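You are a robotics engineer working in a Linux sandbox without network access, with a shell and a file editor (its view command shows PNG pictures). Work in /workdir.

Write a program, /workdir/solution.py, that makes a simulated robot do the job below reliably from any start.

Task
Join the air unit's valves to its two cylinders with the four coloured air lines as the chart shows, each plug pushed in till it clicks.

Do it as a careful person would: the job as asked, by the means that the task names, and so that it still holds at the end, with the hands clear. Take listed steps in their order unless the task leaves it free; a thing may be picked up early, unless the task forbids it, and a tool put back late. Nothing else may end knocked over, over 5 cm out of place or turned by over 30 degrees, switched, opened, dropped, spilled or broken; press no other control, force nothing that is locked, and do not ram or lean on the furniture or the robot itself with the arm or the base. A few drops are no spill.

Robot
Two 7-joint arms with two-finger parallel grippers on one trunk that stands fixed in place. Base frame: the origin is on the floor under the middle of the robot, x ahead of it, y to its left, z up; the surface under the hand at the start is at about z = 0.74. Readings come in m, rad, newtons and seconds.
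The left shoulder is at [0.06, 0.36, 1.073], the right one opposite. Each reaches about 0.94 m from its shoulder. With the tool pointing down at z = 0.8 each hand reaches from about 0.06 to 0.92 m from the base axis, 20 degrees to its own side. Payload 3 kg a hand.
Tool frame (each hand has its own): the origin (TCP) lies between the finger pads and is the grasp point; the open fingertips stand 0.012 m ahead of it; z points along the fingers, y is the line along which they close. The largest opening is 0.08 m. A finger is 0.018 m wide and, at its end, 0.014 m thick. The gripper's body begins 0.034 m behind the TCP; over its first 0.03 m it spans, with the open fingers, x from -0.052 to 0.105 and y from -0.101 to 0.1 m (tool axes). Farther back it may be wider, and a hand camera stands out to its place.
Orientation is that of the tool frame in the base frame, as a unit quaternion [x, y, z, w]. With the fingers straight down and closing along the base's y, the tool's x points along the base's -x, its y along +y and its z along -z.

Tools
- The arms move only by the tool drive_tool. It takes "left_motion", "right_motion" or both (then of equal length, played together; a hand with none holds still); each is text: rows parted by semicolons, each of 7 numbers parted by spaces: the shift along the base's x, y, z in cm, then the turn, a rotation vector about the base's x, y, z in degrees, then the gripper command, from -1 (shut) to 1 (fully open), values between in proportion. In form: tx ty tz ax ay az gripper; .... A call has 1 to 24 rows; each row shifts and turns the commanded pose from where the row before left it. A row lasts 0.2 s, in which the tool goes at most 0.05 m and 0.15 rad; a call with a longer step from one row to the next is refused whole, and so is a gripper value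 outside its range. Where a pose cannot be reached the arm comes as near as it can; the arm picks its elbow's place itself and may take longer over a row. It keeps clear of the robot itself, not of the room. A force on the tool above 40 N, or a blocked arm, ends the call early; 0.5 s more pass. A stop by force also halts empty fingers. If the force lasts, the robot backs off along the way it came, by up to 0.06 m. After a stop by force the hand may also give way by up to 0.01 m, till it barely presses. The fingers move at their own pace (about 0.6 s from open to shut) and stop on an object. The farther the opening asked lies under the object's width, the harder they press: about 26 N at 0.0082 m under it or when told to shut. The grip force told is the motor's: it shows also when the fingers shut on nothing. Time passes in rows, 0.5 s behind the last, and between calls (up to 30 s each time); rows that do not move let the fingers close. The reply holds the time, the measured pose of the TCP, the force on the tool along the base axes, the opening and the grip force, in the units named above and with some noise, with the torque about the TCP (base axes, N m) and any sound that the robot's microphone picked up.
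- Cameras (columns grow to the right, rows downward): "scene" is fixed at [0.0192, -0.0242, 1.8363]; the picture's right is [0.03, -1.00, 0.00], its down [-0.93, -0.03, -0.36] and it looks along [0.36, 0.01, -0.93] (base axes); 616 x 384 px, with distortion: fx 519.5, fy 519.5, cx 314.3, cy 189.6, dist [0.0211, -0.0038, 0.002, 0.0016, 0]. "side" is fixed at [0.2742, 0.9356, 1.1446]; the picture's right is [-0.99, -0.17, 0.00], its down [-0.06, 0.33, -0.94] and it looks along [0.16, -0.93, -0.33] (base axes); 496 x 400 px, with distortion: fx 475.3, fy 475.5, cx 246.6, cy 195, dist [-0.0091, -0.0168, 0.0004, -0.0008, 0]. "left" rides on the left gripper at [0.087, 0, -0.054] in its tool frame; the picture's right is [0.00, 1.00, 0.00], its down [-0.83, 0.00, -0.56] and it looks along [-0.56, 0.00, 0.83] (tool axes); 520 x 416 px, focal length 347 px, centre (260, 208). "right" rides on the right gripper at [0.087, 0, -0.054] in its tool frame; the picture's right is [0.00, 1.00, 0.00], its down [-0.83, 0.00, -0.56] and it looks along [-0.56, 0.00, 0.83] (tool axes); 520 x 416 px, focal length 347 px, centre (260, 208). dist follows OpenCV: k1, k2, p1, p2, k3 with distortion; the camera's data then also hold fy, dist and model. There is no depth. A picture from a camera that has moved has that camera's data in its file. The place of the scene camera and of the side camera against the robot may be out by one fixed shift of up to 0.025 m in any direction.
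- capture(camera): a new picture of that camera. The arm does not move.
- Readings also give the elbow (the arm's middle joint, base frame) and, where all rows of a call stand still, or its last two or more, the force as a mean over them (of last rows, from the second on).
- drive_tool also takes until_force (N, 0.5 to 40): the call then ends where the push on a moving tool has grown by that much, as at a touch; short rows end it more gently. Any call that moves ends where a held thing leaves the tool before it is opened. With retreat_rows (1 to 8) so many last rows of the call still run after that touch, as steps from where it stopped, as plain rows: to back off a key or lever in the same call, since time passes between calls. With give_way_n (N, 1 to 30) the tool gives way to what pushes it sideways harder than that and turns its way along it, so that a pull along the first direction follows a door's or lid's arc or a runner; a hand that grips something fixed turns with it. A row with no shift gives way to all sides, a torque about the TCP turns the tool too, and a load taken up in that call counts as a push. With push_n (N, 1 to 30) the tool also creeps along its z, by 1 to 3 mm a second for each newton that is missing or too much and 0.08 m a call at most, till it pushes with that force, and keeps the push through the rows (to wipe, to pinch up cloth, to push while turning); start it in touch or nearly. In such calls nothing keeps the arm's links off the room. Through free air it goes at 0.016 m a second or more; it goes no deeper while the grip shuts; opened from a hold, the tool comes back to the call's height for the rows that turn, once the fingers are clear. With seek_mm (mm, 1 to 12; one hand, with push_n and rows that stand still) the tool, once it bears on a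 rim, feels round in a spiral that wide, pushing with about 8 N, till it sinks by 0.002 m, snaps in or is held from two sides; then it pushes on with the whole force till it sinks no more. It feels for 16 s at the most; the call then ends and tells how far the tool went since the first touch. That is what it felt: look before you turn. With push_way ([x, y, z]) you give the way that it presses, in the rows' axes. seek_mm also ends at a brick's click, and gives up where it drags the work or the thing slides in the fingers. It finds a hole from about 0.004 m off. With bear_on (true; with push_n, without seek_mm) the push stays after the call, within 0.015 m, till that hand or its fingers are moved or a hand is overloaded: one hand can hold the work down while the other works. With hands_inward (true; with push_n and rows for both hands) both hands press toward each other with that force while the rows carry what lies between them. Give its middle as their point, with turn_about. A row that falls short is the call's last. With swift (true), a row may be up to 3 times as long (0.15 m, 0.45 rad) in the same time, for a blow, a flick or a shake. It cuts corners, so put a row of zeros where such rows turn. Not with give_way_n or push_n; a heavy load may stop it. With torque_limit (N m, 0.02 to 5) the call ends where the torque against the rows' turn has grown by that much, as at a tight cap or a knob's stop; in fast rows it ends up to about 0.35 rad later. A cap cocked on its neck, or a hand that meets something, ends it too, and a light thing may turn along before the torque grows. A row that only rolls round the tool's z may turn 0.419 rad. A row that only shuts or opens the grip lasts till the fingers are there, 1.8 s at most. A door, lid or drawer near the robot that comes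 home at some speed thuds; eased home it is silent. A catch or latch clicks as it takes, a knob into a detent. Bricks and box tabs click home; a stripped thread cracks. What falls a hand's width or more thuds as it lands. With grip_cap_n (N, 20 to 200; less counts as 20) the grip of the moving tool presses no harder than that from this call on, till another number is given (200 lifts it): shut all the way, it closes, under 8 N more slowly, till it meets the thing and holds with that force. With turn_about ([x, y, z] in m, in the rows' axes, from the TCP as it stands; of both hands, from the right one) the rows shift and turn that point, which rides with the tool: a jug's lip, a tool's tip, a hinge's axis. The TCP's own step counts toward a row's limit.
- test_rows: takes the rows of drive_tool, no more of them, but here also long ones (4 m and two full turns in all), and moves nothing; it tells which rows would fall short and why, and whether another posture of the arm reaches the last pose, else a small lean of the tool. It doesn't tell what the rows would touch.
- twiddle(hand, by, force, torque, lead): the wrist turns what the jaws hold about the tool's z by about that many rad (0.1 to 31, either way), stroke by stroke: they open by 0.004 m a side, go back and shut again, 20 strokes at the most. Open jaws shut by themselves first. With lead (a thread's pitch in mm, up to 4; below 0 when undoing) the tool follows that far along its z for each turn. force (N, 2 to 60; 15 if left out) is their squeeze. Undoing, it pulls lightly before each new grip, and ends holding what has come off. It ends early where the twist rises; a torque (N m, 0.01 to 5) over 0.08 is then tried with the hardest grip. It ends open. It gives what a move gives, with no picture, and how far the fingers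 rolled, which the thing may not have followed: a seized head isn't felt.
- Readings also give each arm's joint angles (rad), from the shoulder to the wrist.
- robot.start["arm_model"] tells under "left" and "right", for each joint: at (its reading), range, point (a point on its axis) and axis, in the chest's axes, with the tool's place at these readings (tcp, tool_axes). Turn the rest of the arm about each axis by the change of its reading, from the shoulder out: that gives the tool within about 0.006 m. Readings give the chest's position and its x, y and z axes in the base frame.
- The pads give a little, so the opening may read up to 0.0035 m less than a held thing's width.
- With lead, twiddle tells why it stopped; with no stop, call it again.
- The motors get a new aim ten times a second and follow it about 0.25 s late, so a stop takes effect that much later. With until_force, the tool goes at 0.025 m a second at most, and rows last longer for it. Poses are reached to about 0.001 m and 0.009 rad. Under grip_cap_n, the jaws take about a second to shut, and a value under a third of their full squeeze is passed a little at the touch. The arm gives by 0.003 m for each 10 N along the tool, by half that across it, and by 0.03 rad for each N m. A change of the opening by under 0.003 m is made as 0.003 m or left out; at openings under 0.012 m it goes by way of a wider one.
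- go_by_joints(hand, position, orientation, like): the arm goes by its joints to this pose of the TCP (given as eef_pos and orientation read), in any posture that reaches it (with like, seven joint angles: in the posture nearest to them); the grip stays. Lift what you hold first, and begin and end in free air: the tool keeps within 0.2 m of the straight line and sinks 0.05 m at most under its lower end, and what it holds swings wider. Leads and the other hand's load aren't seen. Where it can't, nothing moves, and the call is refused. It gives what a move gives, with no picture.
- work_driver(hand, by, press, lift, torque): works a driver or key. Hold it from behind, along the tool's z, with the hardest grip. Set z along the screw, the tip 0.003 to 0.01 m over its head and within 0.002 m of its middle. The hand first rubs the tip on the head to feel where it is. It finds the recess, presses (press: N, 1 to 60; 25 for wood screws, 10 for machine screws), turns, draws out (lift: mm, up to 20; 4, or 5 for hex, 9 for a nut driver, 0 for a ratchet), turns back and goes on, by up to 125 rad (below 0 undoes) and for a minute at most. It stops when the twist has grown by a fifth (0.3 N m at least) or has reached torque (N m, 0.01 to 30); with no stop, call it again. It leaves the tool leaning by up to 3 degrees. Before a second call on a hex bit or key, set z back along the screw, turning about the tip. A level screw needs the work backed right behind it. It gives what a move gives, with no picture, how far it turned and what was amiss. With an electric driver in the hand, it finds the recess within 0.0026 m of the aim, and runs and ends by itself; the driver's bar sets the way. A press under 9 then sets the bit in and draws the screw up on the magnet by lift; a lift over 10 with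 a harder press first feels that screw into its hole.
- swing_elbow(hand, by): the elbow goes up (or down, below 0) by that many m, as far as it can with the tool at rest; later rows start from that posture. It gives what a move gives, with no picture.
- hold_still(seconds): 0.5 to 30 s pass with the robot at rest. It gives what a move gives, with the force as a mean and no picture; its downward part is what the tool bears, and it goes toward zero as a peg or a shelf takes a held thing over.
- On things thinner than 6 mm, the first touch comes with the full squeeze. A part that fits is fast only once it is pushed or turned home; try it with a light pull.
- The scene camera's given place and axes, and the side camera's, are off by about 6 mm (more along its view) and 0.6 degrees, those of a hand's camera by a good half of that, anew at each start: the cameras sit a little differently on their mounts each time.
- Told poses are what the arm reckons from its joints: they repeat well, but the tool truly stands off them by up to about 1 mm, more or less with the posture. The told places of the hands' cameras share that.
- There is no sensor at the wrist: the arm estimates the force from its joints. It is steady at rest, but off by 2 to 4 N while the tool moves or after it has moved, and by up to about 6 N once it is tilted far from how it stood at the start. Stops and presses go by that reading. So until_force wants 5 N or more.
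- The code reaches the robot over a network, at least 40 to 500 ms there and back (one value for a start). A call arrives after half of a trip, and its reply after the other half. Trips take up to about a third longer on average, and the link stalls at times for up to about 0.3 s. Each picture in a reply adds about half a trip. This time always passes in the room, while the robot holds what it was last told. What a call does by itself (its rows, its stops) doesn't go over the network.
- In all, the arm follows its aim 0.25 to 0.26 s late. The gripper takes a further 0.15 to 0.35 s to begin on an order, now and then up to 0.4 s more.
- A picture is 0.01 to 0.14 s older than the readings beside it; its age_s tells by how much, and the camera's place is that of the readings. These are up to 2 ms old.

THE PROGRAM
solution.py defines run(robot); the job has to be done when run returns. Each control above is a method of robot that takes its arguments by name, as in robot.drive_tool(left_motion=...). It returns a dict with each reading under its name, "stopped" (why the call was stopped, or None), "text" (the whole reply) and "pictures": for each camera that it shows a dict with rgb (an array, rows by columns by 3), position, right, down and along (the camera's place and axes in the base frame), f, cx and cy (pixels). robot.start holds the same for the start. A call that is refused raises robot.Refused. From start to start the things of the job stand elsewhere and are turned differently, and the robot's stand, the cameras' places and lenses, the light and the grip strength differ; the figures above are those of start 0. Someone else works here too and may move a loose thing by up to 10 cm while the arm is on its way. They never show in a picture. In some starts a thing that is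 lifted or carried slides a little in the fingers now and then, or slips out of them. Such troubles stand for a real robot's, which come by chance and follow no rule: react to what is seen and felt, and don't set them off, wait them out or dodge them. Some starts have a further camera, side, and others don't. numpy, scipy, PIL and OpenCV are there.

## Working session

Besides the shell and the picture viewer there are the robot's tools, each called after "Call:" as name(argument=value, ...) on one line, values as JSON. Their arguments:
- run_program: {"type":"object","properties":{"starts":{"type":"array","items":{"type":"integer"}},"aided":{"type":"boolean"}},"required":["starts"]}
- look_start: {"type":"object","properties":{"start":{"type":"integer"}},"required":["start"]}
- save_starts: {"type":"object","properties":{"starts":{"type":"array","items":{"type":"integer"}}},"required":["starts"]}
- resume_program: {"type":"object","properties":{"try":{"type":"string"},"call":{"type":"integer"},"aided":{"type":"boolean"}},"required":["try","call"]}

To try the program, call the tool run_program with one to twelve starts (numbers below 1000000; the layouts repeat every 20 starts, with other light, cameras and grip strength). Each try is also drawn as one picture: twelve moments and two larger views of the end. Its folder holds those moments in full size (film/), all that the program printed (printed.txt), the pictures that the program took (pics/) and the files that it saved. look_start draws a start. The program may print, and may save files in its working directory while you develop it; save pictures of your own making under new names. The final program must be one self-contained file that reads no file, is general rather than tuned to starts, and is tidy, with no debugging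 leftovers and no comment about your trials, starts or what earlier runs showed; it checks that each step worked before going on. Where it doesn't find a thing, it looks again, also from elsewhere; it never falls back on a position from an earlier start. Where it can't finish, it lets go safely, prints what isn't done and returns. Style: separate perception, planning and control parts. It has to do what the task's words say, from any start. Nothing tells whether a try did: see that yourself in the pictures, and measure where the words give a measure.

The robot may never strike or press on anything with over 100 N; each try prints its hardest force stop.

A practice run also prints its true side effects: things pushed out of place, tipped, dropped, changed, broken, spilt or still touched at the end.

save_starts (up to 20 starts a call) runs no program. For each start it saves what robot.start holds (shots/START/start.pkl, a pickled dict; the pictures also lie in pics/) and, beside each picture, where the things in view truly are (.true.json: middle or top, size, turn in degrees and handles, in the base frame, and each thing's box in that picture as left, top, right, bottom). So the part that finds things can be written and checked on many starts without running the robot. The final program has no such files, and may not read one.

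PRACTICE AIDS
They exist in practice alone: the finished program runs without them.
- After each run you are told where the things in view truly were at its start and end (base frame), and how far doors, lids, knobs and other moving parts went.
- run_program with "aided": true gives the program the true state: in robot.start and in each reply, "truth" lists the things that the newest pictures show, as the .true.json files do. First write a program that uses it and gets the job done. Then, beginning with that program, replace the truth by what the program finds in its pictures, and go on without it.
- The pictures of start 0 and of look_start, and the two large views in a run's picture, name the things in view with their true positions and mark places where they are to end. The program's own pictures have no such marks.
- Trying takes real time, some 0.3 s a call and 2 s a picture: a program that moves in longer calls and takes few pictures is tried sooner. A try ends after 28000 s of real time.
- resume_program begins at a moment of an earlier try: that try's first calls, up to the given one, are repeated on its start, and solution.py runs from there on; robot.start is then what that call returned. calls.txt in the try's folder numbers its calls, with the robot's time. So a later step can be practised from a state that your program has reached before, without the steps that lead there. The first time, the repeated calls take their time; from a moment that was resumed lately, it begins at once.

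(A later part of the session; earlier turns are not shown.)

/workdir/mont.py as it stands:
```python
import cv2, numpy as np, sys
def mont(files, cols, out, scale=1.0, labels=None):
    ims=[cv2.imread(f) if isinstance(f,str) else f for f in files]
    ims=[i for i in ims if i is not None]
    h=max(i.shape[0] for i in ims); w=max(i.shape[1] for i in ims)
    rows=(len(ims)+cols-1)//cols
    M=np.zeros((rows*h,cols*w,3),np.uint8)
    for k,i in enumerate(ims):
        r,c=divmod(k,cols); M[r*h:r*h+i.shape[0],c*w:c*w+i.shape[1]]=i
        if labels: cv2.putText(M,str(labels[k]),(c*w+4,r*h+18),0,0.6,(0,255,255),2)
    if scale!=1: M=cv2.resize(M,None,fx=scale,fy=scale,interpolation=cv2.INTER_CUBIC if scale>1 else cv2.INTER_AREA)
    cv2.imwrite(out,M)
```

```bash
cd /workdir; sed -n 120,400p v/tab.txt | grep -v "(3\|(4" ; python3 -c "
from mont import *
im=cv2.imread('shots/8/pics/000_scene.png')
a=cv2.resize(im[180:330,200:480],None,fx=5,fy=5,interpolation=cv2.INTER_CUBIC)
im=cv2.imread('shots/18/pics/000_scene.png')
b=cv2.resize(im[180:380,220:500],None,fx=5,fy=5,interpolation=cv2.INTER_CUBIC)
mont([a,b],1,'v/c.png')
"
```

```text
    blue tube plug [0.393, -0.262, 0.747] -113.0 90 [0.74, 0.754]
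    blue tube plug [0.41, -0.222, 0.747] -113.0 90 [0.74, 0.754]
    green tube plug [0.487, -0.41, 0.747] -110.0 90 [0.74, 0.754]
    green tube plug [0.503, -0.369, 0.747] -110.0 90 [0.74, 0.754]
    levelling foot [0.908, -0.37, 0.775] -87.0 0 [0.744, 0.806]
    red tube plug [0.591, 0.435, 0.747] -95.0 90 [0.74, 0.754]
    red tube plug [0.595, 0.479, 0.747] -95.0 90 [0.74, 0.754]
    yellow tube plug [0.644, 0.318, 0.747] -101.0 90 [0.74, 0.754]
    yellow tube plug [0.652, 0.361, 0.747] -101.0 90 [0.74, 0.754]
== 9 ['scene', 'right', 'left', 'side'] [0.6144, 0.1473, 1.0191] [0.0, 1.0, 0.0, 0.0] [0.5793, -0.3494, 1.1181] [0.0, 1.0, 0.0, -0.001] [0.0, -0.0, 1.0729] [1.0, 0.0, 0.0]
    air line chart [0.714, -0.094, 0.875] -96.0 0 [0.74, 1.009]
    blue tube plug [0.593, -0.376, 0.747] -71.0 90 [0.74, 0.754]
    blue tube plug [0.607, -0.417, 0.747] -71.0 90 [0.74, 0.754]
    green tube plug [0.466, -0.439, 0.747] -76.0 90 [0.74, 0.754]
    green tube plug [0.477, -0.482, 0.747] -76.0 90 [0.74, 0.754]
    red tube plug [0.655, 0.327, 0.747] -80.0 90 [0.74, 0.754]
    red tube plug [0.663, 0.283, 0.747] -80.0 90 [0.74, 0.754]
    tied tube coil [0.9, 0.36, 0.751] -160.0 0 [0.74, 0.762]
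    yellow tube plug [0.49, 0.248, 0.747] -108.0 90 [0.74, 0.754]
    yellow tube plug [0.504, 0.29, 0.747] -108.0 90 [0.74, 0.754]
== 10 ['scene', 'right', 'left', 'side'] [0.494, 0.1859, 1.1156] [0.001, 1.0, 0.0, 0.0] [0.5218, -0.1901, 1.0464] [0.001, 1.0, 0.0, -0.001] [-0.0, 0.0001, 1.0729] [1.0, -0.0004, 0.0]
    air line chart [0.803, -0.107, 0.875] -91.0 0 [0.74, 1.009]
    blue tube plug [0.566, -0.356, 0.747] -93.0 90 [0.74, 0.754]
    blue tube plug [0.568, -0.312, 0.747] -93.0 90 [0.74, 0.754]
    green tube plug [0.496, -0.378, 0.747] -86.0 90 [0.74, 0.754]
    green tube plug [0.499, -0.422, 0.747] -86.0 90 [0.74, 0.754]
    red tube plug [0.727, 0.339, 0.747] -125.0 90 [0.74, 0.754]
    red tube plug [0.752, 0.375, 0.747] -125.0 90 [0.74, 0.754]
    yellow tube plug [0.64, 0.311, 0.747] -108.0 90 [0.74, 0.754]
    yellow tube plug [0.653, 0.353, 0.747] -108.0 90 [0.74, 0.754]
== 11 ['scene', 'right', 'left', 'side'] [0.5887, 0.3243, 1.0586] [0.0, 1.0, 0.0, 0.0] [0.5919, -0.2324, 1.0439] [0.001, 1.0, 0.0, 0.0] [-0.0004, -0.0001, 1.0729] [1.0, -0.0004, 0.0]
    air line chart [0.804, 0.013, 0.875] -87.0 0 [0.74, 1.009]
    blue tube plug [0.665, -0.222, 0.747] -65.0 90 [0.74, 0.754]
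    blue tube plug [0.683, -0.262, 0.747] -65.0 90 [0.74, 0.754]
    green tube plug [0.639, -0.423, 0.747] -102.0 90 [0.74, 0.754]
    green tube plug [0.648, -0.38, 0.747] -102.0 90 [0.74, 0.754]
    red tube plug [0.624, 0.471, 0.747] -70.0 90 [0.74, 0.754]
    red tube plug [0.639, 0.429, 0.747] -69.0 90 [0.74, 0.754]
    yellow tube plug [0.551, 0.329, 0.747] -103.0 90 [0.74, 0.754]
    yellow tube plug [0.561, 0.375, 0.747] -101.0 88 [0.739, 0.755]
== 12 ['scene', 'right', 'left', 'side'] [0.5582, 0.1573, 1.023] [-0.001, 1.0, -0.001, 0.0] [0.4688, -0.2938, 1.0168] [0.0, 1.0, 0.001, -0.001] [-0.0, -0.0, 1.073] [1.0, -0.0004, 0.0]
    air line chart [0.728, -0.097, 0.875] -84.0 0 [0.74, 1.009]
    blue tube plug [0.391, -0.36, 0.747] -81.0 90 [0.74, 0.754]
    blue tube plug [0.398, -0.403, 0.747] -81.0 90 [0.74, 0.754]
    green tube plug [0.564, -0.454, 0.747] -54.0 90 [0.74, 0.754]
    green tube plug [0.59, -0.489, 0.747] -54.0 90 [0.74, 0.754]
    red tube plug [0.473, 0.369, 0.747] -64.0 90 [0.74, 0.754]
    red tube plug [0.492, 0.33, 0.747] -64.0 90 [0.74, 0.754]
    tied tube coil [0.85, 0.36, 0.751] -160.0 0 [0.74, 0.762]
    yellow tube plug [0.589, 0.231, 0.747] -67.0 90 [0.74, 0.754]
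    yellow tube plug [0.607, 0.19, 0.747] -67.0 90 [0.74, 0.754]
== 13 ['scene', 'right', 'left', 'side'] [0.6813, 0.1215, 1.102] [0.0, 1.0, 0.0, 0.0] [0.4172, -0.3325, 1.1082] [-0.001, 1.0, 0.0, 0.0] [-0.0001, 0.0, 1.0729] [1.0, 0.0, 0.0]
    air line chart [0.756, -0.143, 0.875] -103.0 0 [0.74, 1.009]
    blue tube plug [0.417, -0.387, 0.747] -102.0 90 [0.74, 0.754]
    blue tube plug [0.427, -0.344, 0.747] -102.0 90 [0.74, 0.754]
    green tube plug [0.619, -0.544, 0.747] -93.0 90 [0.74, 0.754]
    green tube plug [0.622, -0.5, 0.747] -93.0 90 [0.74, 0.754]
    red tube plug [0.466, 0.317, 0.747] -70.0 90 [0.74, 0.754]
    red tube plug [0.481, 0.275, 0.747] -70.0 90 [0.74, 0.754]
    yellow tube plug [0.621, 0.152, 0.747] -89.0 90 [0.74, 0.754]
    yellow tube plug [0.621, 0.196, 0.747] -89.0 90 [0.74, 0.754]
== 14 ['scene', 'right', 'left', 'side'] [0.4539, 0.2681, 1.099] [0.0, 1.0, 0.0, 0.0] [0.4063, -0.0557, 1.0674] [-0.001, 1.0, 0.0, 0.0] [-0.0001, 0.0001, 1.073] [1.0, 0.0, 0.0]
    air line chart [0.742, 0.121, 0.875] -75.0 0 [0.74, 1.009]
    blue tube plug [0.607, -0.211, 0.747] -66.0 90 [0.74, 0.754]
    blue tube plug [0.625, -0.251, 0.747] -66.0 90 [0.74, 0.754]
    green tube plug [0.519, -0.184, 0.747] -80.0 90 [0.74, 0.754]
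    green tube plug [0.526, -0.227, 0.747] -80.0 90 [0.74, 0.754]
    red tube plug [0.594, 0.453, 0.747] -70.0 90 [0.74, 0.754]
    red tube plug [0.609, 0.412, 0.747] -70.0 90 [0.74, 0.754]
    yellow tube plug [0.377, 0.37, 0.747] -103.0 90 [0.74, 0.754]
    yellow tube plug [0.387, 0.412, 0.747] -103.0 90 [0.74, 0.754]
== 15 ['scene', 'right', 'left', 'side'] [0.5631, 0.1201, 1.0754] [0.001, 1.0, 0.001, 0.0] [0.5544, -0.4035, 1.0759] [0.0, 1.0, 0.0, 0.0] [0.0002, -0.0001, 1.0729] [1.0, -0.0004, 0.0]
    air line chart [0.765, -0.11, 0.875] -77.0 0 [0.74, 1.009]
    blue tube plug [0.395, -0.422, 0.747] -109.0 90 [0.74, 0.754]
    blue tube plug [0.41, -0.381, 0.747] -109.0 90 [0.74, 0.754]
    green tube plug [0.372, -0.538, 0.747] -95.0 90 [0.74, 0.754]
    green tube plug [0.376, -0.494, 0.747] -95.0 90 [0.74, 0.754]
    red tube plug [0.537, 0.27, 0.747] -106.0 90 [0.74, 0.754]
    red tube plug [0.549, 0.313, 0.747] -106.0 90 [0.74, 0.754]
    yellow tube plug [0.424, 0.184, 0.747] -92.0 90 [0.74, 0.754]
    yellow tube plug [0.425, 0.228, 0.747] -92.0 90 [0.74, 0.754]
== 16 ['scene', 'right', 'left', 'side'] [0.4714, 0.3004, 1.0509] [0.0, 1.0, 0.0, 0.0] [0.5709, -0.1497, 1.1118] [0.0, 1.0, 0.0, 0.0] [0.0, 0.0001, 1.0729] [1.0, 0.0, 0.0]
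    air line chart [0.773, 0.135, 0.875] -82.0 0 [0.74, 1.009]
    blue tube plug [0.634, -0.209, 0.747] -63.0 90 [0.74, 0.754]
    blue tube plug [0.654, -0.248, 0.747] -62.0 90 [0.74, 0.754]
    green tube plug [0.448, -0.321, 0.747] -89.0 90 [0.74, 0.754]
    green tube plug [0.449, -0.365, 0.747] -89.0 90 [0.74, 0.754]
    red tube plug [0.602, 0.481, 0.747] -103.0 90 [0.74, 0.754]
    red tube plug [0.612, 0.523, 0.747] -103.0 90 [0.74, 0.754]
    yellow tube plug [0.439, 0.365, 0.747] -110.0 90 [0.74, 0.754]
    yellow tube plug [0.454, 0.406, 0.747] -110.0 90 [0.74, 0.754]
== 17 ['scene', 'right', 'left', 'side'] [0.5375, 0.1014, 1.0656] [0.001, 1.0, 0.0, 0.0] [0.5075, -0.326, 1.046] [0.001, 1.0, 0.0, 0.0] [0.0001, 0.0002, 1.0732] [1.0, -0.0004, 0.0]
    air line chart [0.753, -0.016, 0.875] -92.0 0 [0.74, 1.009]
    blue tube plug [0.675, -0.369, 0.747] -129.0 90 [0.74, 0.754]
    blue tube plug [0.702, -0.335, 0.747] -129.0 90 [0.74, 0.754]
    green tube plug [0.504, -0.458, 0.747] -74.0 90 [0.74, 0.754]
    green tube plug [0.516, -0.5, 0.747] -74.0 90 [0.74, 0.754]
    red tube plug [0.462, 0.386, 0.747] -61.0 90 [0.74, 0.754]
    red tube plug [0.483, 0.348, 0.747] -61.0 90 [0.74, 0.754]
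    yellow tube plug [0.613, 0.263, 0.747] -98.0 90 [0.74, 0.754]
    yellow tube plug [0.619, 0.306, 0.747] -98.0 90 [0.74, 0.754]
== 18 ['scene', 'right', 'left', 'side'] [0.5948, 0.1716, 1.0896] [0.001, 1.0, -0.001, 0.0] [0.4855, -0.2556, 1.0913] [0.002, 1.0, 0.0, 0.001] [-0.0, -0.0, 1.073] [1.0, -0.0004, 0.0]
    air line chart [0.745, -0.098, 0.875] -82.0 0 [0.74, 1.009]
    blue tube plug [0.582, -0.376, 0.747] -103.0 90 [0.74, 0.754]
    blue tube plug [0.592, -0.333, 0.747] -103.0 90 [0.74, 0.754]
    green tube plug [0.514, -0.461, 0.747] -109.0 90 [0.74, 0.754]
    green tube plug [0.528, -0.419, 0.747] -109.0 90 [0.74, 0.754]
    red tube plug [0.613, 0.227, 0.747] -77.0 90 [0.74, 0.754]
    red tube plug [0.623, 0.184, 0.747] -77.0 90 [0.74, 0.754]
    yellow tube plug [0.534, 0.263, 0.747] -117.0 90 [0.74, 0.754]
    yellow tube plug [0.554, 0.302, 0.747] -117.0 90 [0.74, 0.754]
== 19 ['scene', 'right', 'left', 'side'] [0.4073, 0.0504, 1.0859] [0.0, 1.0, 0.0, 0.0] [0.4671, -0.3609, 1.0501] [0.0, 1.0, 0.0, 0.0] [0.0001, 0.0002, 1.073] [1.0, 0.0, 0.0]
    air line chart [0.694, -0.229, 0.875] -92.0 0 [0.74, 1.009]
    blue tube plug [0.53, -0.438, 0.747] -113.0 90 [0.74, 0.754]
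    blue tube plug [0.548, -0.398, 0.747] -113.0 90 [0.74, 0.754]
    green tube plug [0.442, -0.502, 0.747] -73.0 90 [0.74, 0.754]
    green tube plug [0.455, -0.545, 0.747] -73.0 90 [0.74, 0.754]
    red tube plug [0.571, 0.316, 0.747] -128.0 90 [0.74, 0.754]
    red tube plug [0.598, 0.351, 0.747] -128.0 90 [0.74, 0.754]
    yellow tube plug [0.667, 0.143, 0.747] -95.0 90 [0.74, 0.754]
    yellow tube plug [0.67, 0.187, 0.747] -95.0 90 [0.74, 0.754]
```

View /workdir/v/c.png

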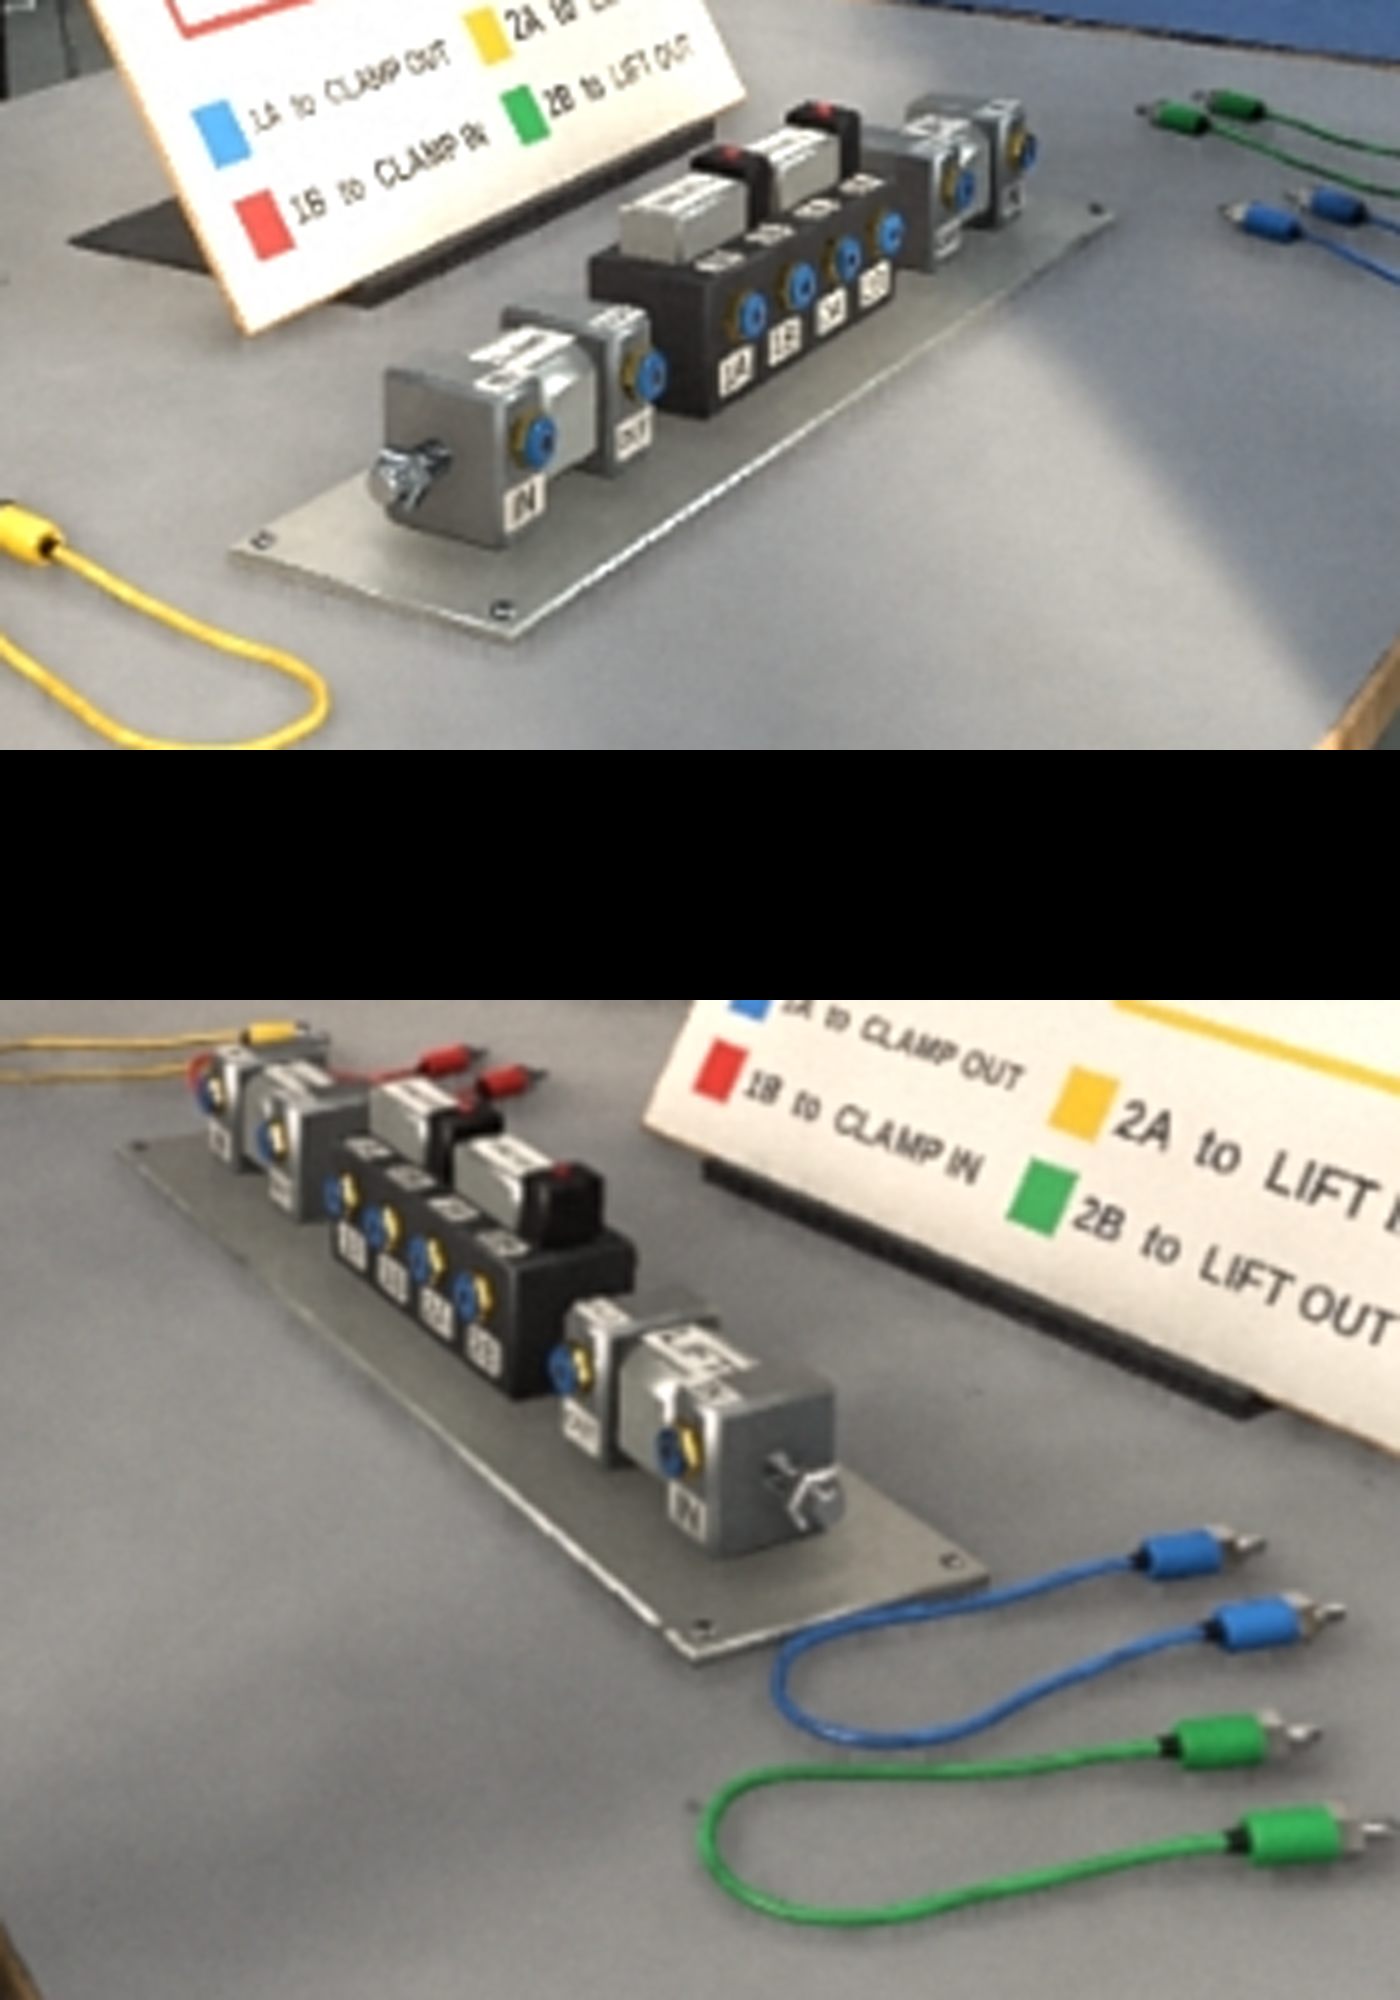

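```bash
cd /workdir; cat > geo.py <<'E'
import numpy as np, cv2, pickle, json
def ray(c,u,v):
    if c.get('dist') is not None:
        K=np.array([[c['f'],0,c['cx']],[0,c.get('fy',c['f']),c['cy']],[0,0,1]])
        x,y=cv2.undistortPoints(np.array([[[u,v]]],float),K,np.array(c['dist'],float))[0,0]
    else: x,y=(u-c['cx'])/c['f'],(v-c['cy'])/c['f']
    d=np.array(c['along'])+x*np.array(c['right'])+y*np.array(c['down'])
    return d/np.linalg.norm(d)
def onz(c,u,v,z):
    d=ray(c,u,v); p=np.array(c['position']); return p+d*(z-p[2])/d[2]
def proj(c,P):
    P=np.atleast_2d(P)-np.array(c['position'])
    z=P@np.array(c['along'])
    return np.stack([c['cx']+c['f']*(P@np.array(c['right']))/z,c['cy']+c['f']*(P@np.array(c['down']))/z],-1)
def tri(obs):
    A=np.zeros((3,3));b=np.zeros(3)
    for c,u,v in obs:
        d=ray(c,u,v);M=np.eye(3)-np.outer(d,d);A+=M;b+=M@np.array(c['position'])
    return np.linalg.solve(A,b)
E
python3 -c "
from geo import *
c=pickle.load(open('shots/0/start.pkl','rb'))['pictures']['scene']
for u,v in [(135,792),(1198,812),(1213,1028),(110,1010)]: print(onz(c,180+u/5,v/5,0.744))
for u,v in [(215,930),(372,933),(530,936),(617,938),(703,940),(790,942),(947,944),(1103,947)]: print(onz(c,180+u/5,v/5,0.78))
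"
```

```text
[0.51156978 0.23983631 0.744     ]
[ 0.51738637 -0.25003019  0.744     ]
[ 0.41217355 -0.2523553   0.744     ]
[0.40456803 0.23945215 0.744     ]
[0.43038039 0.18903094 0.78      ]
[0.43117656 0.1202912  0.78      ]
[0.43200329 0.05115937 0.78      ]
[0.43230225 0.01311685 0.78      ]
[ 0.43259183 -0.02445717  0.78      ]
[ 0.43290052 -0.06243064  0.78      ]
[ 0.43422329 -0.13085153  0.78      ]
[ 0.43507776 -0.19869063  0.78      ]
```

```bash
cd /workdir; cat > base.py <<'E'
import numpy as np, cv2, pickle, time
from scipy.spatial.transform import Rotation as Rot

DOWN = np.array([[-1., 0, 0], [0, 1, 0], [0, 0, -1]])
def tool_R(yaw, pitch=0.0):
    return Rot.from_euler('z', yaw).as_matrix() @ Rot.from_euler('y', -pitch).as_matrix() @ DOWN

class Rig:
    def __init__(s, robot):
        s.robot = robot; s.last = robot.start; s.grip = {'left': 1.0, 'right': 1.0}; s.log = []
    def pos(s, h): return np.array(s.last[h + '_eef_pos'])
    def R(s, h): return Rot.from_quat(s.last[h + '_orientation']).as_matrix()
    def force(s, h): return np.array(s.last[h + '_contact_force'])
    def move(s, h, p=None, R=None, grip=None, step=0.04, still=0, **kw):
        p0, R0 = s.pos(h), s.R(h)
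        d = np.zeros(3) if p is None else np.array(p) - p0
        w = np.zeros(3) if R is None else Rot.from_matrix(R @ R0.T).as_rotvec()
        if grip is not None: s.grip[h] = grip
        n = int(max(1, np.ceil(np.linalg.norm(d) / step), np.ceil(np.linalg.norm(w) / 0.12)))
        row = ' '.join('%.4f' % v for v in list(d / n * 100) + list(np.degrees(w / n)) + [s.grip[h]])
        rows = [row] * n + ['0 0 0 0 0 0 %.4f' % s.grip[h]] * still
        while rows:
            t = time.time()
            s.last = s.robot.drive_tool(**{h + '_motion': '; '.join(rows[:24])}, **kw)
            rows = rows[24:]
            print('move', h, 'aim', None if p is None else np.round(p, 4), 'at', s.pos(h), 'F', s.force(h), 'open', s.last[h + '_opening'], s.last[h + '_finger_force'], s.last['stopped'], list(s.last.get('pictures', {})), 't', s.last['time'])
            if s.last['stopped']: break
        return s.last
    def shot(s, h, name):
        r = s.robot.capture(camera=h)
        s.log.append((name, h, r, s.last))
        return r
    def dump(s):
        pickle.dump(s.log, open('log.pkl', 'wb'))
E
cat > exp1.py <<'E'
def run(robot):
    g = Rig(robot)
    g.move('right', [0.40, -0.45, 1.05], tool_R(0))
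    print(g.last['text']); print(g.last.keys())
    g.move('left', [0.45, 0.2, 1.05], tool_R(0))
    for k, p in enumerate([[0.45, 0.0, 1.05], [0.42, 0, 0.92], [0.38, 0, 0.84], [0.38, 0.15, 0.84], [0.38, 0.15, 0.79], [0.38, 0.07, 0.79], [0.38, 0, 0.79], [0.38, -0.07, 0.79], [0.38, -0.15, 0.79], [0.38, -0.15, 0.86], [0.47, -0.15, 0.88],[0.47, 0.0, 0.88], [0.47, 0.15, 0.88], [0.46, 0.316, 0.88], [0.46, 0.316, 0.80],[0.50, 0.316, 0.80]]):
        g.move('left', p, tool_R(0))
        r = g.shot('left', 'v%d' % k)
    print(r['text']); print(r.keys())
    g.dump()
E
cat base.py exp1.py > solution.py
```

```text
(no output)
```

Call:
run_program(starts=[0], aided=true)

```text
start 0: the program ran to its end; ended at 27 s after 34 calls; force stops 0; side effects: none; picture: runs/003_start0/film.png
truly, at the start (base frame, m): blue air line middle [0.473, -0.372, 0.743]; blue tube plug middle [0.556, -0.321, 0.747], turned -71.0 degrees; blue tube plug middle [0.57, -0.362, 0.747], turned -71.0 degrees; red air line middle [0.525, 0.463, 0.743]; red tube plug middle [0.617, 0.428, 0.747], turned -124.0 degrees; red tube plug middle [0.592, 0.392, 0.747], turned -124.0 degrees; yellow air line middle [0.363, 0.3, 0.743]; yellow tube plug middle [0.453, 0.338, 0.747], turned -80.0 degrees; yellow tube plug middle [0.461, 0.295, 0.747], turned -80.0 degrees; green air line middle [0.295, -0.468, 0.743]; green tube plug middle [0.381, -0.423, 0.747], turned -75.0 degrees; green tube plug middle [0.392, -0.465, 0.747], turned -75.0 degrees; air line chart middle [0.668, -0.044, 0.875], turned -100.0 degrees; levelling foot middle [0.858, -0.421, 0.775], turned -87.0 degrees; tied tube coil middle [0.85, 0.41, 0.751], turned -160.0 degrees
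truly, at the end (base frame, m): blue air line middle [0.473, -0.372, 0.743]; blue tube plug middle [0.556, -0.321, 0.747], turned -71.0 degrees; blue tube plug middle [0.57, -0.362, 0.747], turned -71.0 degrees; red air line middle [0.525, 0.463, 0.743]; red tube plug middle [0.617, 0.428, 0.747], turned -124.0 degrees; red tube plug middle [0.592, 0.392, 0.747], turned -124.0 degrees; yellow air line middle [0.363, 0.3, 0.743]; yellow tube plug middle [0.453, 0.338, 0.747], turned -80.0 degrees; yellow tube plug middle [0.461, 0.295, 0.747], turned -80.0 degrees; green air line middle [0.295, -0.468, 0.743]; green tube plug middle [0.381, -0.423, 0.747], turned -75.0 degrees; green tube plug middle [0.392, -0.465, 0.747], turned -75.0 degrees; tied tube coil middle [0.85, 0.41, 0.751], turned -160.0 degrees; air line chart middle [0.668, -0.044, 0.875], turned -100.0 degrees
-4.363]
chest position: [0.0, 0.0001, 1.0732]
chest axes: [[1.0, -0.0001, -0.0001], [0.0001, 1.0, -0.0001], [0.0001, 0.0001, 1.0]]
dict_keys(['stopped', 'text', 'time', 'left_eef_pos', 'left_orientation', 'left_contact_force', 'left_wrist_torque', 'left_opening', 'left_finger_force', 'left_joint angles', 'left_elbow', 'right_eef_pos', 'right_orientation', 'right_contact_force', 'right_wrist_torque', 'right_opening', 'right_finger_force', 'right_joint angles', 'right_elbow', "right joints allow a turn about the tool's z of", 'chest position', 'chest axes', 'truth', 'pictures'])
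move left aim [0.45 0.2  1.05] at [0.4497 0.2002 1.049 ] F [-0.4  0.   1.2] open 0.08 0.1 None [] t 3.4
move left aim [0.45 0.   1.05] at [ 4.4940e-01 -7.0000e-04  1.0508e+00] F [0.3 0.  0.1] open 0.08 0.1 None [] t 5.2
move left aim [0.42 0.   0.92] at [4.207e-01 2.000e-04 9.199e-01] F [ 0.6 -0.1  1.6] open 0.08 0.0 None [] t 6.9
move left aim [0.38 0.   0.84] at [3.805e-01 4.000e-04 8.402e-01] F [1.3 0.3 1. ] open 0.08 0.1 None [] t 8.3
move left aim [0.38 0.15 0.84] at [0.3799 0.1501 0.8399] F [0.2 0.4 1.9] open 0.08 0.2 None [] t 9.9
move left aim [0.38 0.15 0.79] at [0.3802 0.1502 0.7896] F [ 1.  -0.4  1.3] open 0.08 0.0 None [] t 11.1
move left aim [0.38 0.07 0.79] at [0.3792 0.0692 0.7902] F [ 0.5 -1.7  1.8] open 0.08 0.1 None [] t 12.6
move left aim [0.38 0.   0.79] at [3.800e-01 3.000e-04 7.899e-01] F [0.9 0.3 1.7] open 0.08 0.0 None [] t 13.8
move left aim [ 0.38 -0.07  0.79] at [ 0.3804 -0.0703  0.7902] F [-0.1 -0.6  1.7] open 0.08 0.0 None [] t 15.1
move left aim [ 0.38 -0.15  0.79] at [ 0.3797 -0.1501  0.79  ] F [ 1.6  0.2 -0.2] open 0.08 0.0 None [] t 16.3
move left aim [ 0.38 -0.15  0.86] at [ 0.3803 -0.1495  0.8598] F [0.5 0.2 1.2] open 0.08 0.1 None [] t 17.6
move left aim [ 0.47 -0.15  0.88] at [ 0.4699 -0.15    0.88  ] F [-0.1 -1.3  0.9] open 0.08 0.0 None [] t 18.9
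move left aim [0.47 0.   0.88] at [4.699e-01 1.000e-04 8.803e-01] F [ 2.3 -0.6  0.8] open 0.08 0.1 None [] t 20.6
move left aim [0.47 0.15 0.88] at [0.4696 0.1502 0.8792] F [ 0.9 -2.6  1.6] open 0.08 0.1 None [] t 22.3
move left aim [0.46  0.316 0.88 ] at [0.4604 0.3168 0.8809] F [ 2.2 -0.2  1.4] open 0.08 0.0 None [] t 24.1
move left aim [0.46  0.316 0.8  ] at [0.4602 0.3148 0.8002] F [-0.1 -0.4  0.5] open 0.08 0.1 None [] t 25.6
move left aim [0.5   0.316 0.8  ] at [0.4996 0.3162 0.7995] F [ 0.4 -0.2  0.9] open 0.08 0.0 None [] t 26.6
taken
dict_keys(['stopped', 'text', 'taken', 'truth', 'pictures'])
```

```bash
cd /workdir; ls runs/003_start0 runs/003_start0/pics; head -30 runs/003_start0/printed.txt; head -8 runs/003_start0/calls.txt; python3 -c "
from mont import *
import glob
f=sorted(glob.glob('runs/003_start0/pics/*left.png'))[1:]
mont(f,4,'v/a.png',1,list(range(len(f))))
"
```

```text
runs/003_start0:
calls.txt
film
film.png
log.pkl
pics
printed.txt
solution.py

runs/003_start0/pics:
000_left.json
000_left.png
000_right.json
000_right.png
000_scene.json
000_scene.png
000_side.json
000_side.png
005_left.json
005_left.png
007_left.json
007_left.png
009_left.json
009_left.png
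011_left.json
011_left.png
014_left.json
014_left.png
016_left.json
016_left.png
018_left.json
018_left.png
020_left.json
020_left.png
023_left.json
023_left.png
025_left.json
025_left.png
027_left.json
027_left.png
029_left.json
029_left.png
032_left.json
032_left.png
034_left.json
034_left.png
036_left.json
036_left.png
038_left.json
038_left.png
move right aim [ 0.4  -0.45  1.05] at [ 0.3992 -0.4495  1.0501] F [1.8 2.8 1.3] open 0.08 0.1 None [] t 2.0
time: 2.0
left_eef_pos: [0.594, 0.2558, 1.0596]
left_orientation: [0.001, 1.0, 0.0, -0.001]
left_contact_force: [1.0, 0.4, 2.5]
left_wrist_torque: [0.14, -0.08, 0.17]
left_opening: 0.08
left_finger_force: 0.0
left_joint angles: [0.138, 0.002, 0.054, 2.098, 0.0, 1.044, 0.192]
left_elbow: [0.1411, 0.3438, 1.389]
right_eef_pos: [0.3992, -0.4495, 1.0501]
right_orientation: [0.0, 1.0, 0.002, 0.002]
right_contact_force: [1.8, 2.8, 1.3]
right_wrist_torque: [-0.27, 0.33, 0.12]
right_opening: 0.08
right_finger_force: 0.1
right_joint angles: [-0.094, -0.609, -0.159, 2.702, -0.101, 1.04, -0.175]
right_elbow: [-0.054, -0.3622, 1.3791]
right joints allow a turn about the tool's z of: [3.316, -4.363]
chest position: [0.0, 0.0001, 1.0732]
chest axes: [[1.0, -0.0001, -0.0001], [0.0001, 1.0, -0.0001], [0.0001, 0.0001, 1.0]]
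dict_keys(['stopped', 'text', 'time', 'left_eef_pos', 'left_orientation', 'left_contact_force', 'left_wrist_torque', 'left_opening', 'left_finger_force', 'left_joint angles', 'left_elbow', 'right_eef_pos', 'right_orientation', 'right_contact_force', 'right_wrist_torque', 'right_opening', 'right_finger_force', 'right_joint angles', 'right_elbow', "right joints allow a turn about the tool's z of", 'chest position', 'chest axes', 'truth', 'pictures'])
move left aim [0.45 0.2  1.05] at [0.4497 0.2002 1.049 ] F [-0.4  0.   1.2] open 0.08 0.1 None [] t 3.4
move left aim [0.45 0.   1.05] at [ 4.4940e-01 -7.0000e-04  1.0508e+00] F [0.3 0.  0.1] open 0.08 0.1 None [] t 5.2
move left aim [0.42 0.   0.92] at [4.207e-01 2.000e-04 9.199e-01] F [ 0.6 -0.1  1.6] open 0.08 0.0 None [] t 6.9
move left aim [0.38 0.   0.84] at [3.805e-01 4.000e-04 8.402e-01] F [1.3 0.3 1. ] open 0.08 0.1 None [] t 8.3
move left aim [0.38 0.15 0.84] at [0.3799 0.1501 0.8399] F [0.2 0.4 1.9] open 0.08 0.2 None [] t 9.9
move left aim [0.38 0.15 0.79] at [0.3802 0.1502 0.7896] F [ 1.  -0.4  1.3] open 0.08 0.0 None [] t 11.1
move left aim [0.38 0.07 0.79] at [0.3792 0.0692 0.7902] F [ 0.5 -1.7  1.8] open 0.08 0.1 None [] t 12.6
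move left aim [0.38 0.   0.79] at [3.800e-01 3.000e-04 7.899e-01] F [0.9 0.3 1.7] open 0.08 0.0 None [] t 13.8
1 2.0 s drive_tool
2 3.4 s drive_tool
3 5.2 s drive_tool
4 5.4 s capture
5 6.9 s drive_tool
6 7.0 s capture
7 8.3 s drive_tool
8 8.4 s capture
```

View /workdir/v/a.png

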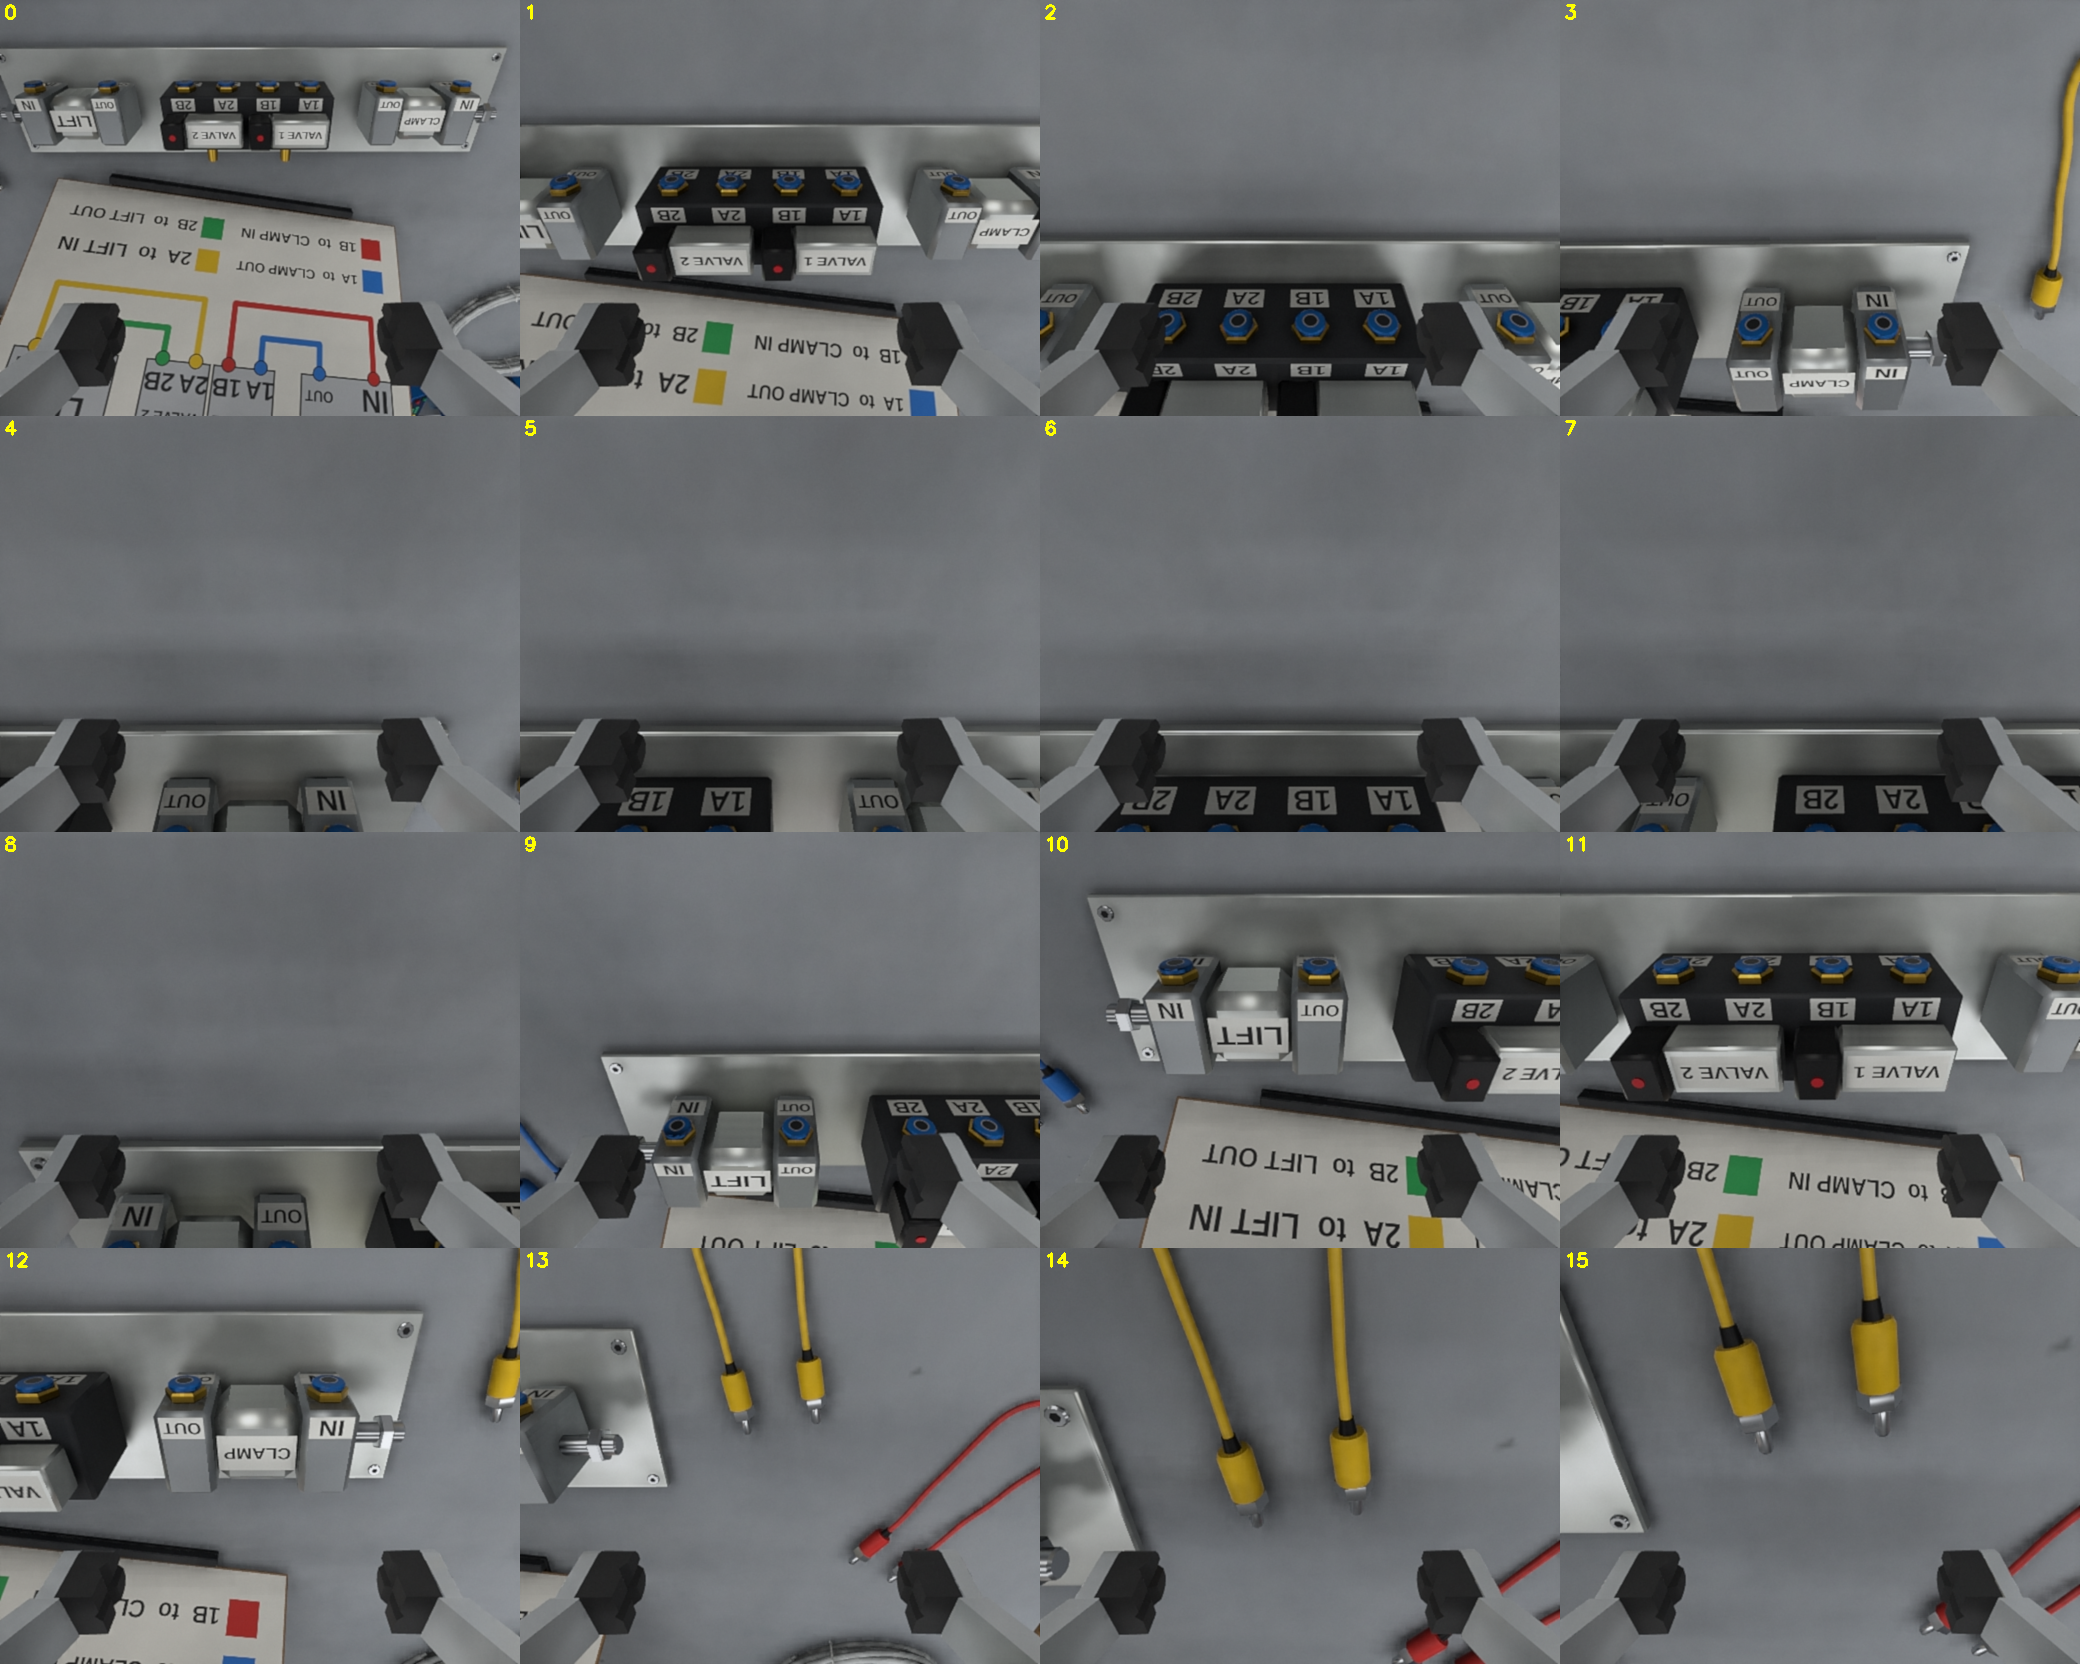

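```bash
cd /workdir; python3 -c "
from mont import *
import pickle
L=pickle.load(open('runs/003_start0/log.pkl','rb'))
im=lambda k: L[k][2]['pictures']['left']['rgb'][:,:,::-1]
z=lambda i,s: cv2.resize(i,None,fx=s,fy=s,interpolation=cv2.INTER_CUBIC)
mont([z(im(2)[270:390,100:400],6),z(im(15)[30:220,120:420],6)],1,'v/c.png')
print({k:v for k,v in L[2][2]['pictures']['left'].items() if k!='rgb'}, L[2][2]['taken'], L[2][2]['truth'])
"
```

```text
{'position': array([2.931e-01, 1.000e-04, 8.930e-01]), 'right': array([-3.9e-03,  1.0e+00,  1.0e-04]), 'down': array([0.8233, 0.0031, 0.5677]), 'along': array([ 0.5677,  0.0024, -0.8233]), 'f': 346.8, 'cx': 260.0, 'cy': 208.0, 'age_s': 0.039}  [{'name': 'blue air line', 'centre': [0.473, -0.372, 0.743], 'corners': [[0.43, -0.409, 0.742], [0.55, -0.369, 0.747], [0.536, -0.328, 0.747], [0.419, -0.365, 0.742]], 'top_z': 0.747}, {'name': 'blue tube plug', 'centre': [0.556, -0.321, 0.747], 'size': [0.016, 0.014, 0.047], 'yaw': -71.0, 'tilt': 90, 'foot_top_z': [0.74, 0.754]}, {'name': 'blue tube plug', 'centre': [0.57, -0.362, 0.747], 'size': [0.016, 0.014, 0.047], 'yaw': -71.0, 'tilt': 90, 'foot_top_z': [0.74, 0.754]}, {'name': 'red air line', 'centre': [0.525, 0.463, 0.743], 'corners': [[0.574, 0.404, 0.747], [0.599, 0.44, 0.747], [0.494, 0.511, 0.742], [0.466, 0.48, 0.742]], 'top_z': 0.747}, {'name': 'red tube plug', 'centre': [0.617, 0.428, 0.747], 'size': [0.016, 0.014, 0.047], 'yaw': -124.0, 'tilt': 90, 'foot_top_z': [0.74, 0.754]}, {'name': 'red tube plug', 'centre': [0.592, 0.392, 0.747], 'size': [0.016, 0.014, 0.047], 'yaw': -124.0, 'tilt': 90, 'foot_top_z': [0.74, 0.754]}, {'name': 'yellow air line', 'centre': [0.363, 0.3, 0.743], 'corners': [[0.314, 0.269, 0.742], [0.44, 0.291, 0.747], [0.432, 0.335, 0.747], [0.304, 0.309, 0.742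]], 'top_z': 0.747}, {'name': 'yellow tube plug', 'centre': [0.453, 0.338, 0.747], 'size': [0.016, 0.014, 0.047], 'yaw': -80.0, 'tilt': 90, 'foot_top_z': [0.74, 0.754]}, {'name': 'yellow tube plug', 'centre': [0.461, 0.295, 0.747], 'size': [0.016, 0.014, 0.047], 'yaw': -80.0, 'tilt': 90, 'foot_top_z': [0.74, 0.754]}, {'name': 'green air line', 'centre': [0.295, -0.468, 0.743], 'corners': [[0.248, -0.502, 0.742], [0.371, -0.471, 0.747], [0.36, -0.428, 0.747], [0.243, -0.453, 0.742]], 'top_z': 0.747}, {'name': 'green tube plug', 'centre': [0.381, -0.423, 0.747], 'size': [0.016, 0.014, 0.047], 'yaw': -75.0, 'tilt': 90, 'foot_top_z': [0.74, 0.754]}, {'name': 'green tube plug', 'centre': [0.392, -0.465, 0.747], 'size': [0.016, 0.014, 0.047], 'yaw': -75.0, 'tilt': 90, 'foot_top_z': [0.74, 0.754]}, {'name': 'air line chart', 'centre': [0.668, -0.044, 0.875], 'size': [0.424, 0.169, 0.269], 'yaw': -100.0, 'tilt': 0, 'foot_top_z': [0.74, 1.009]}]
```

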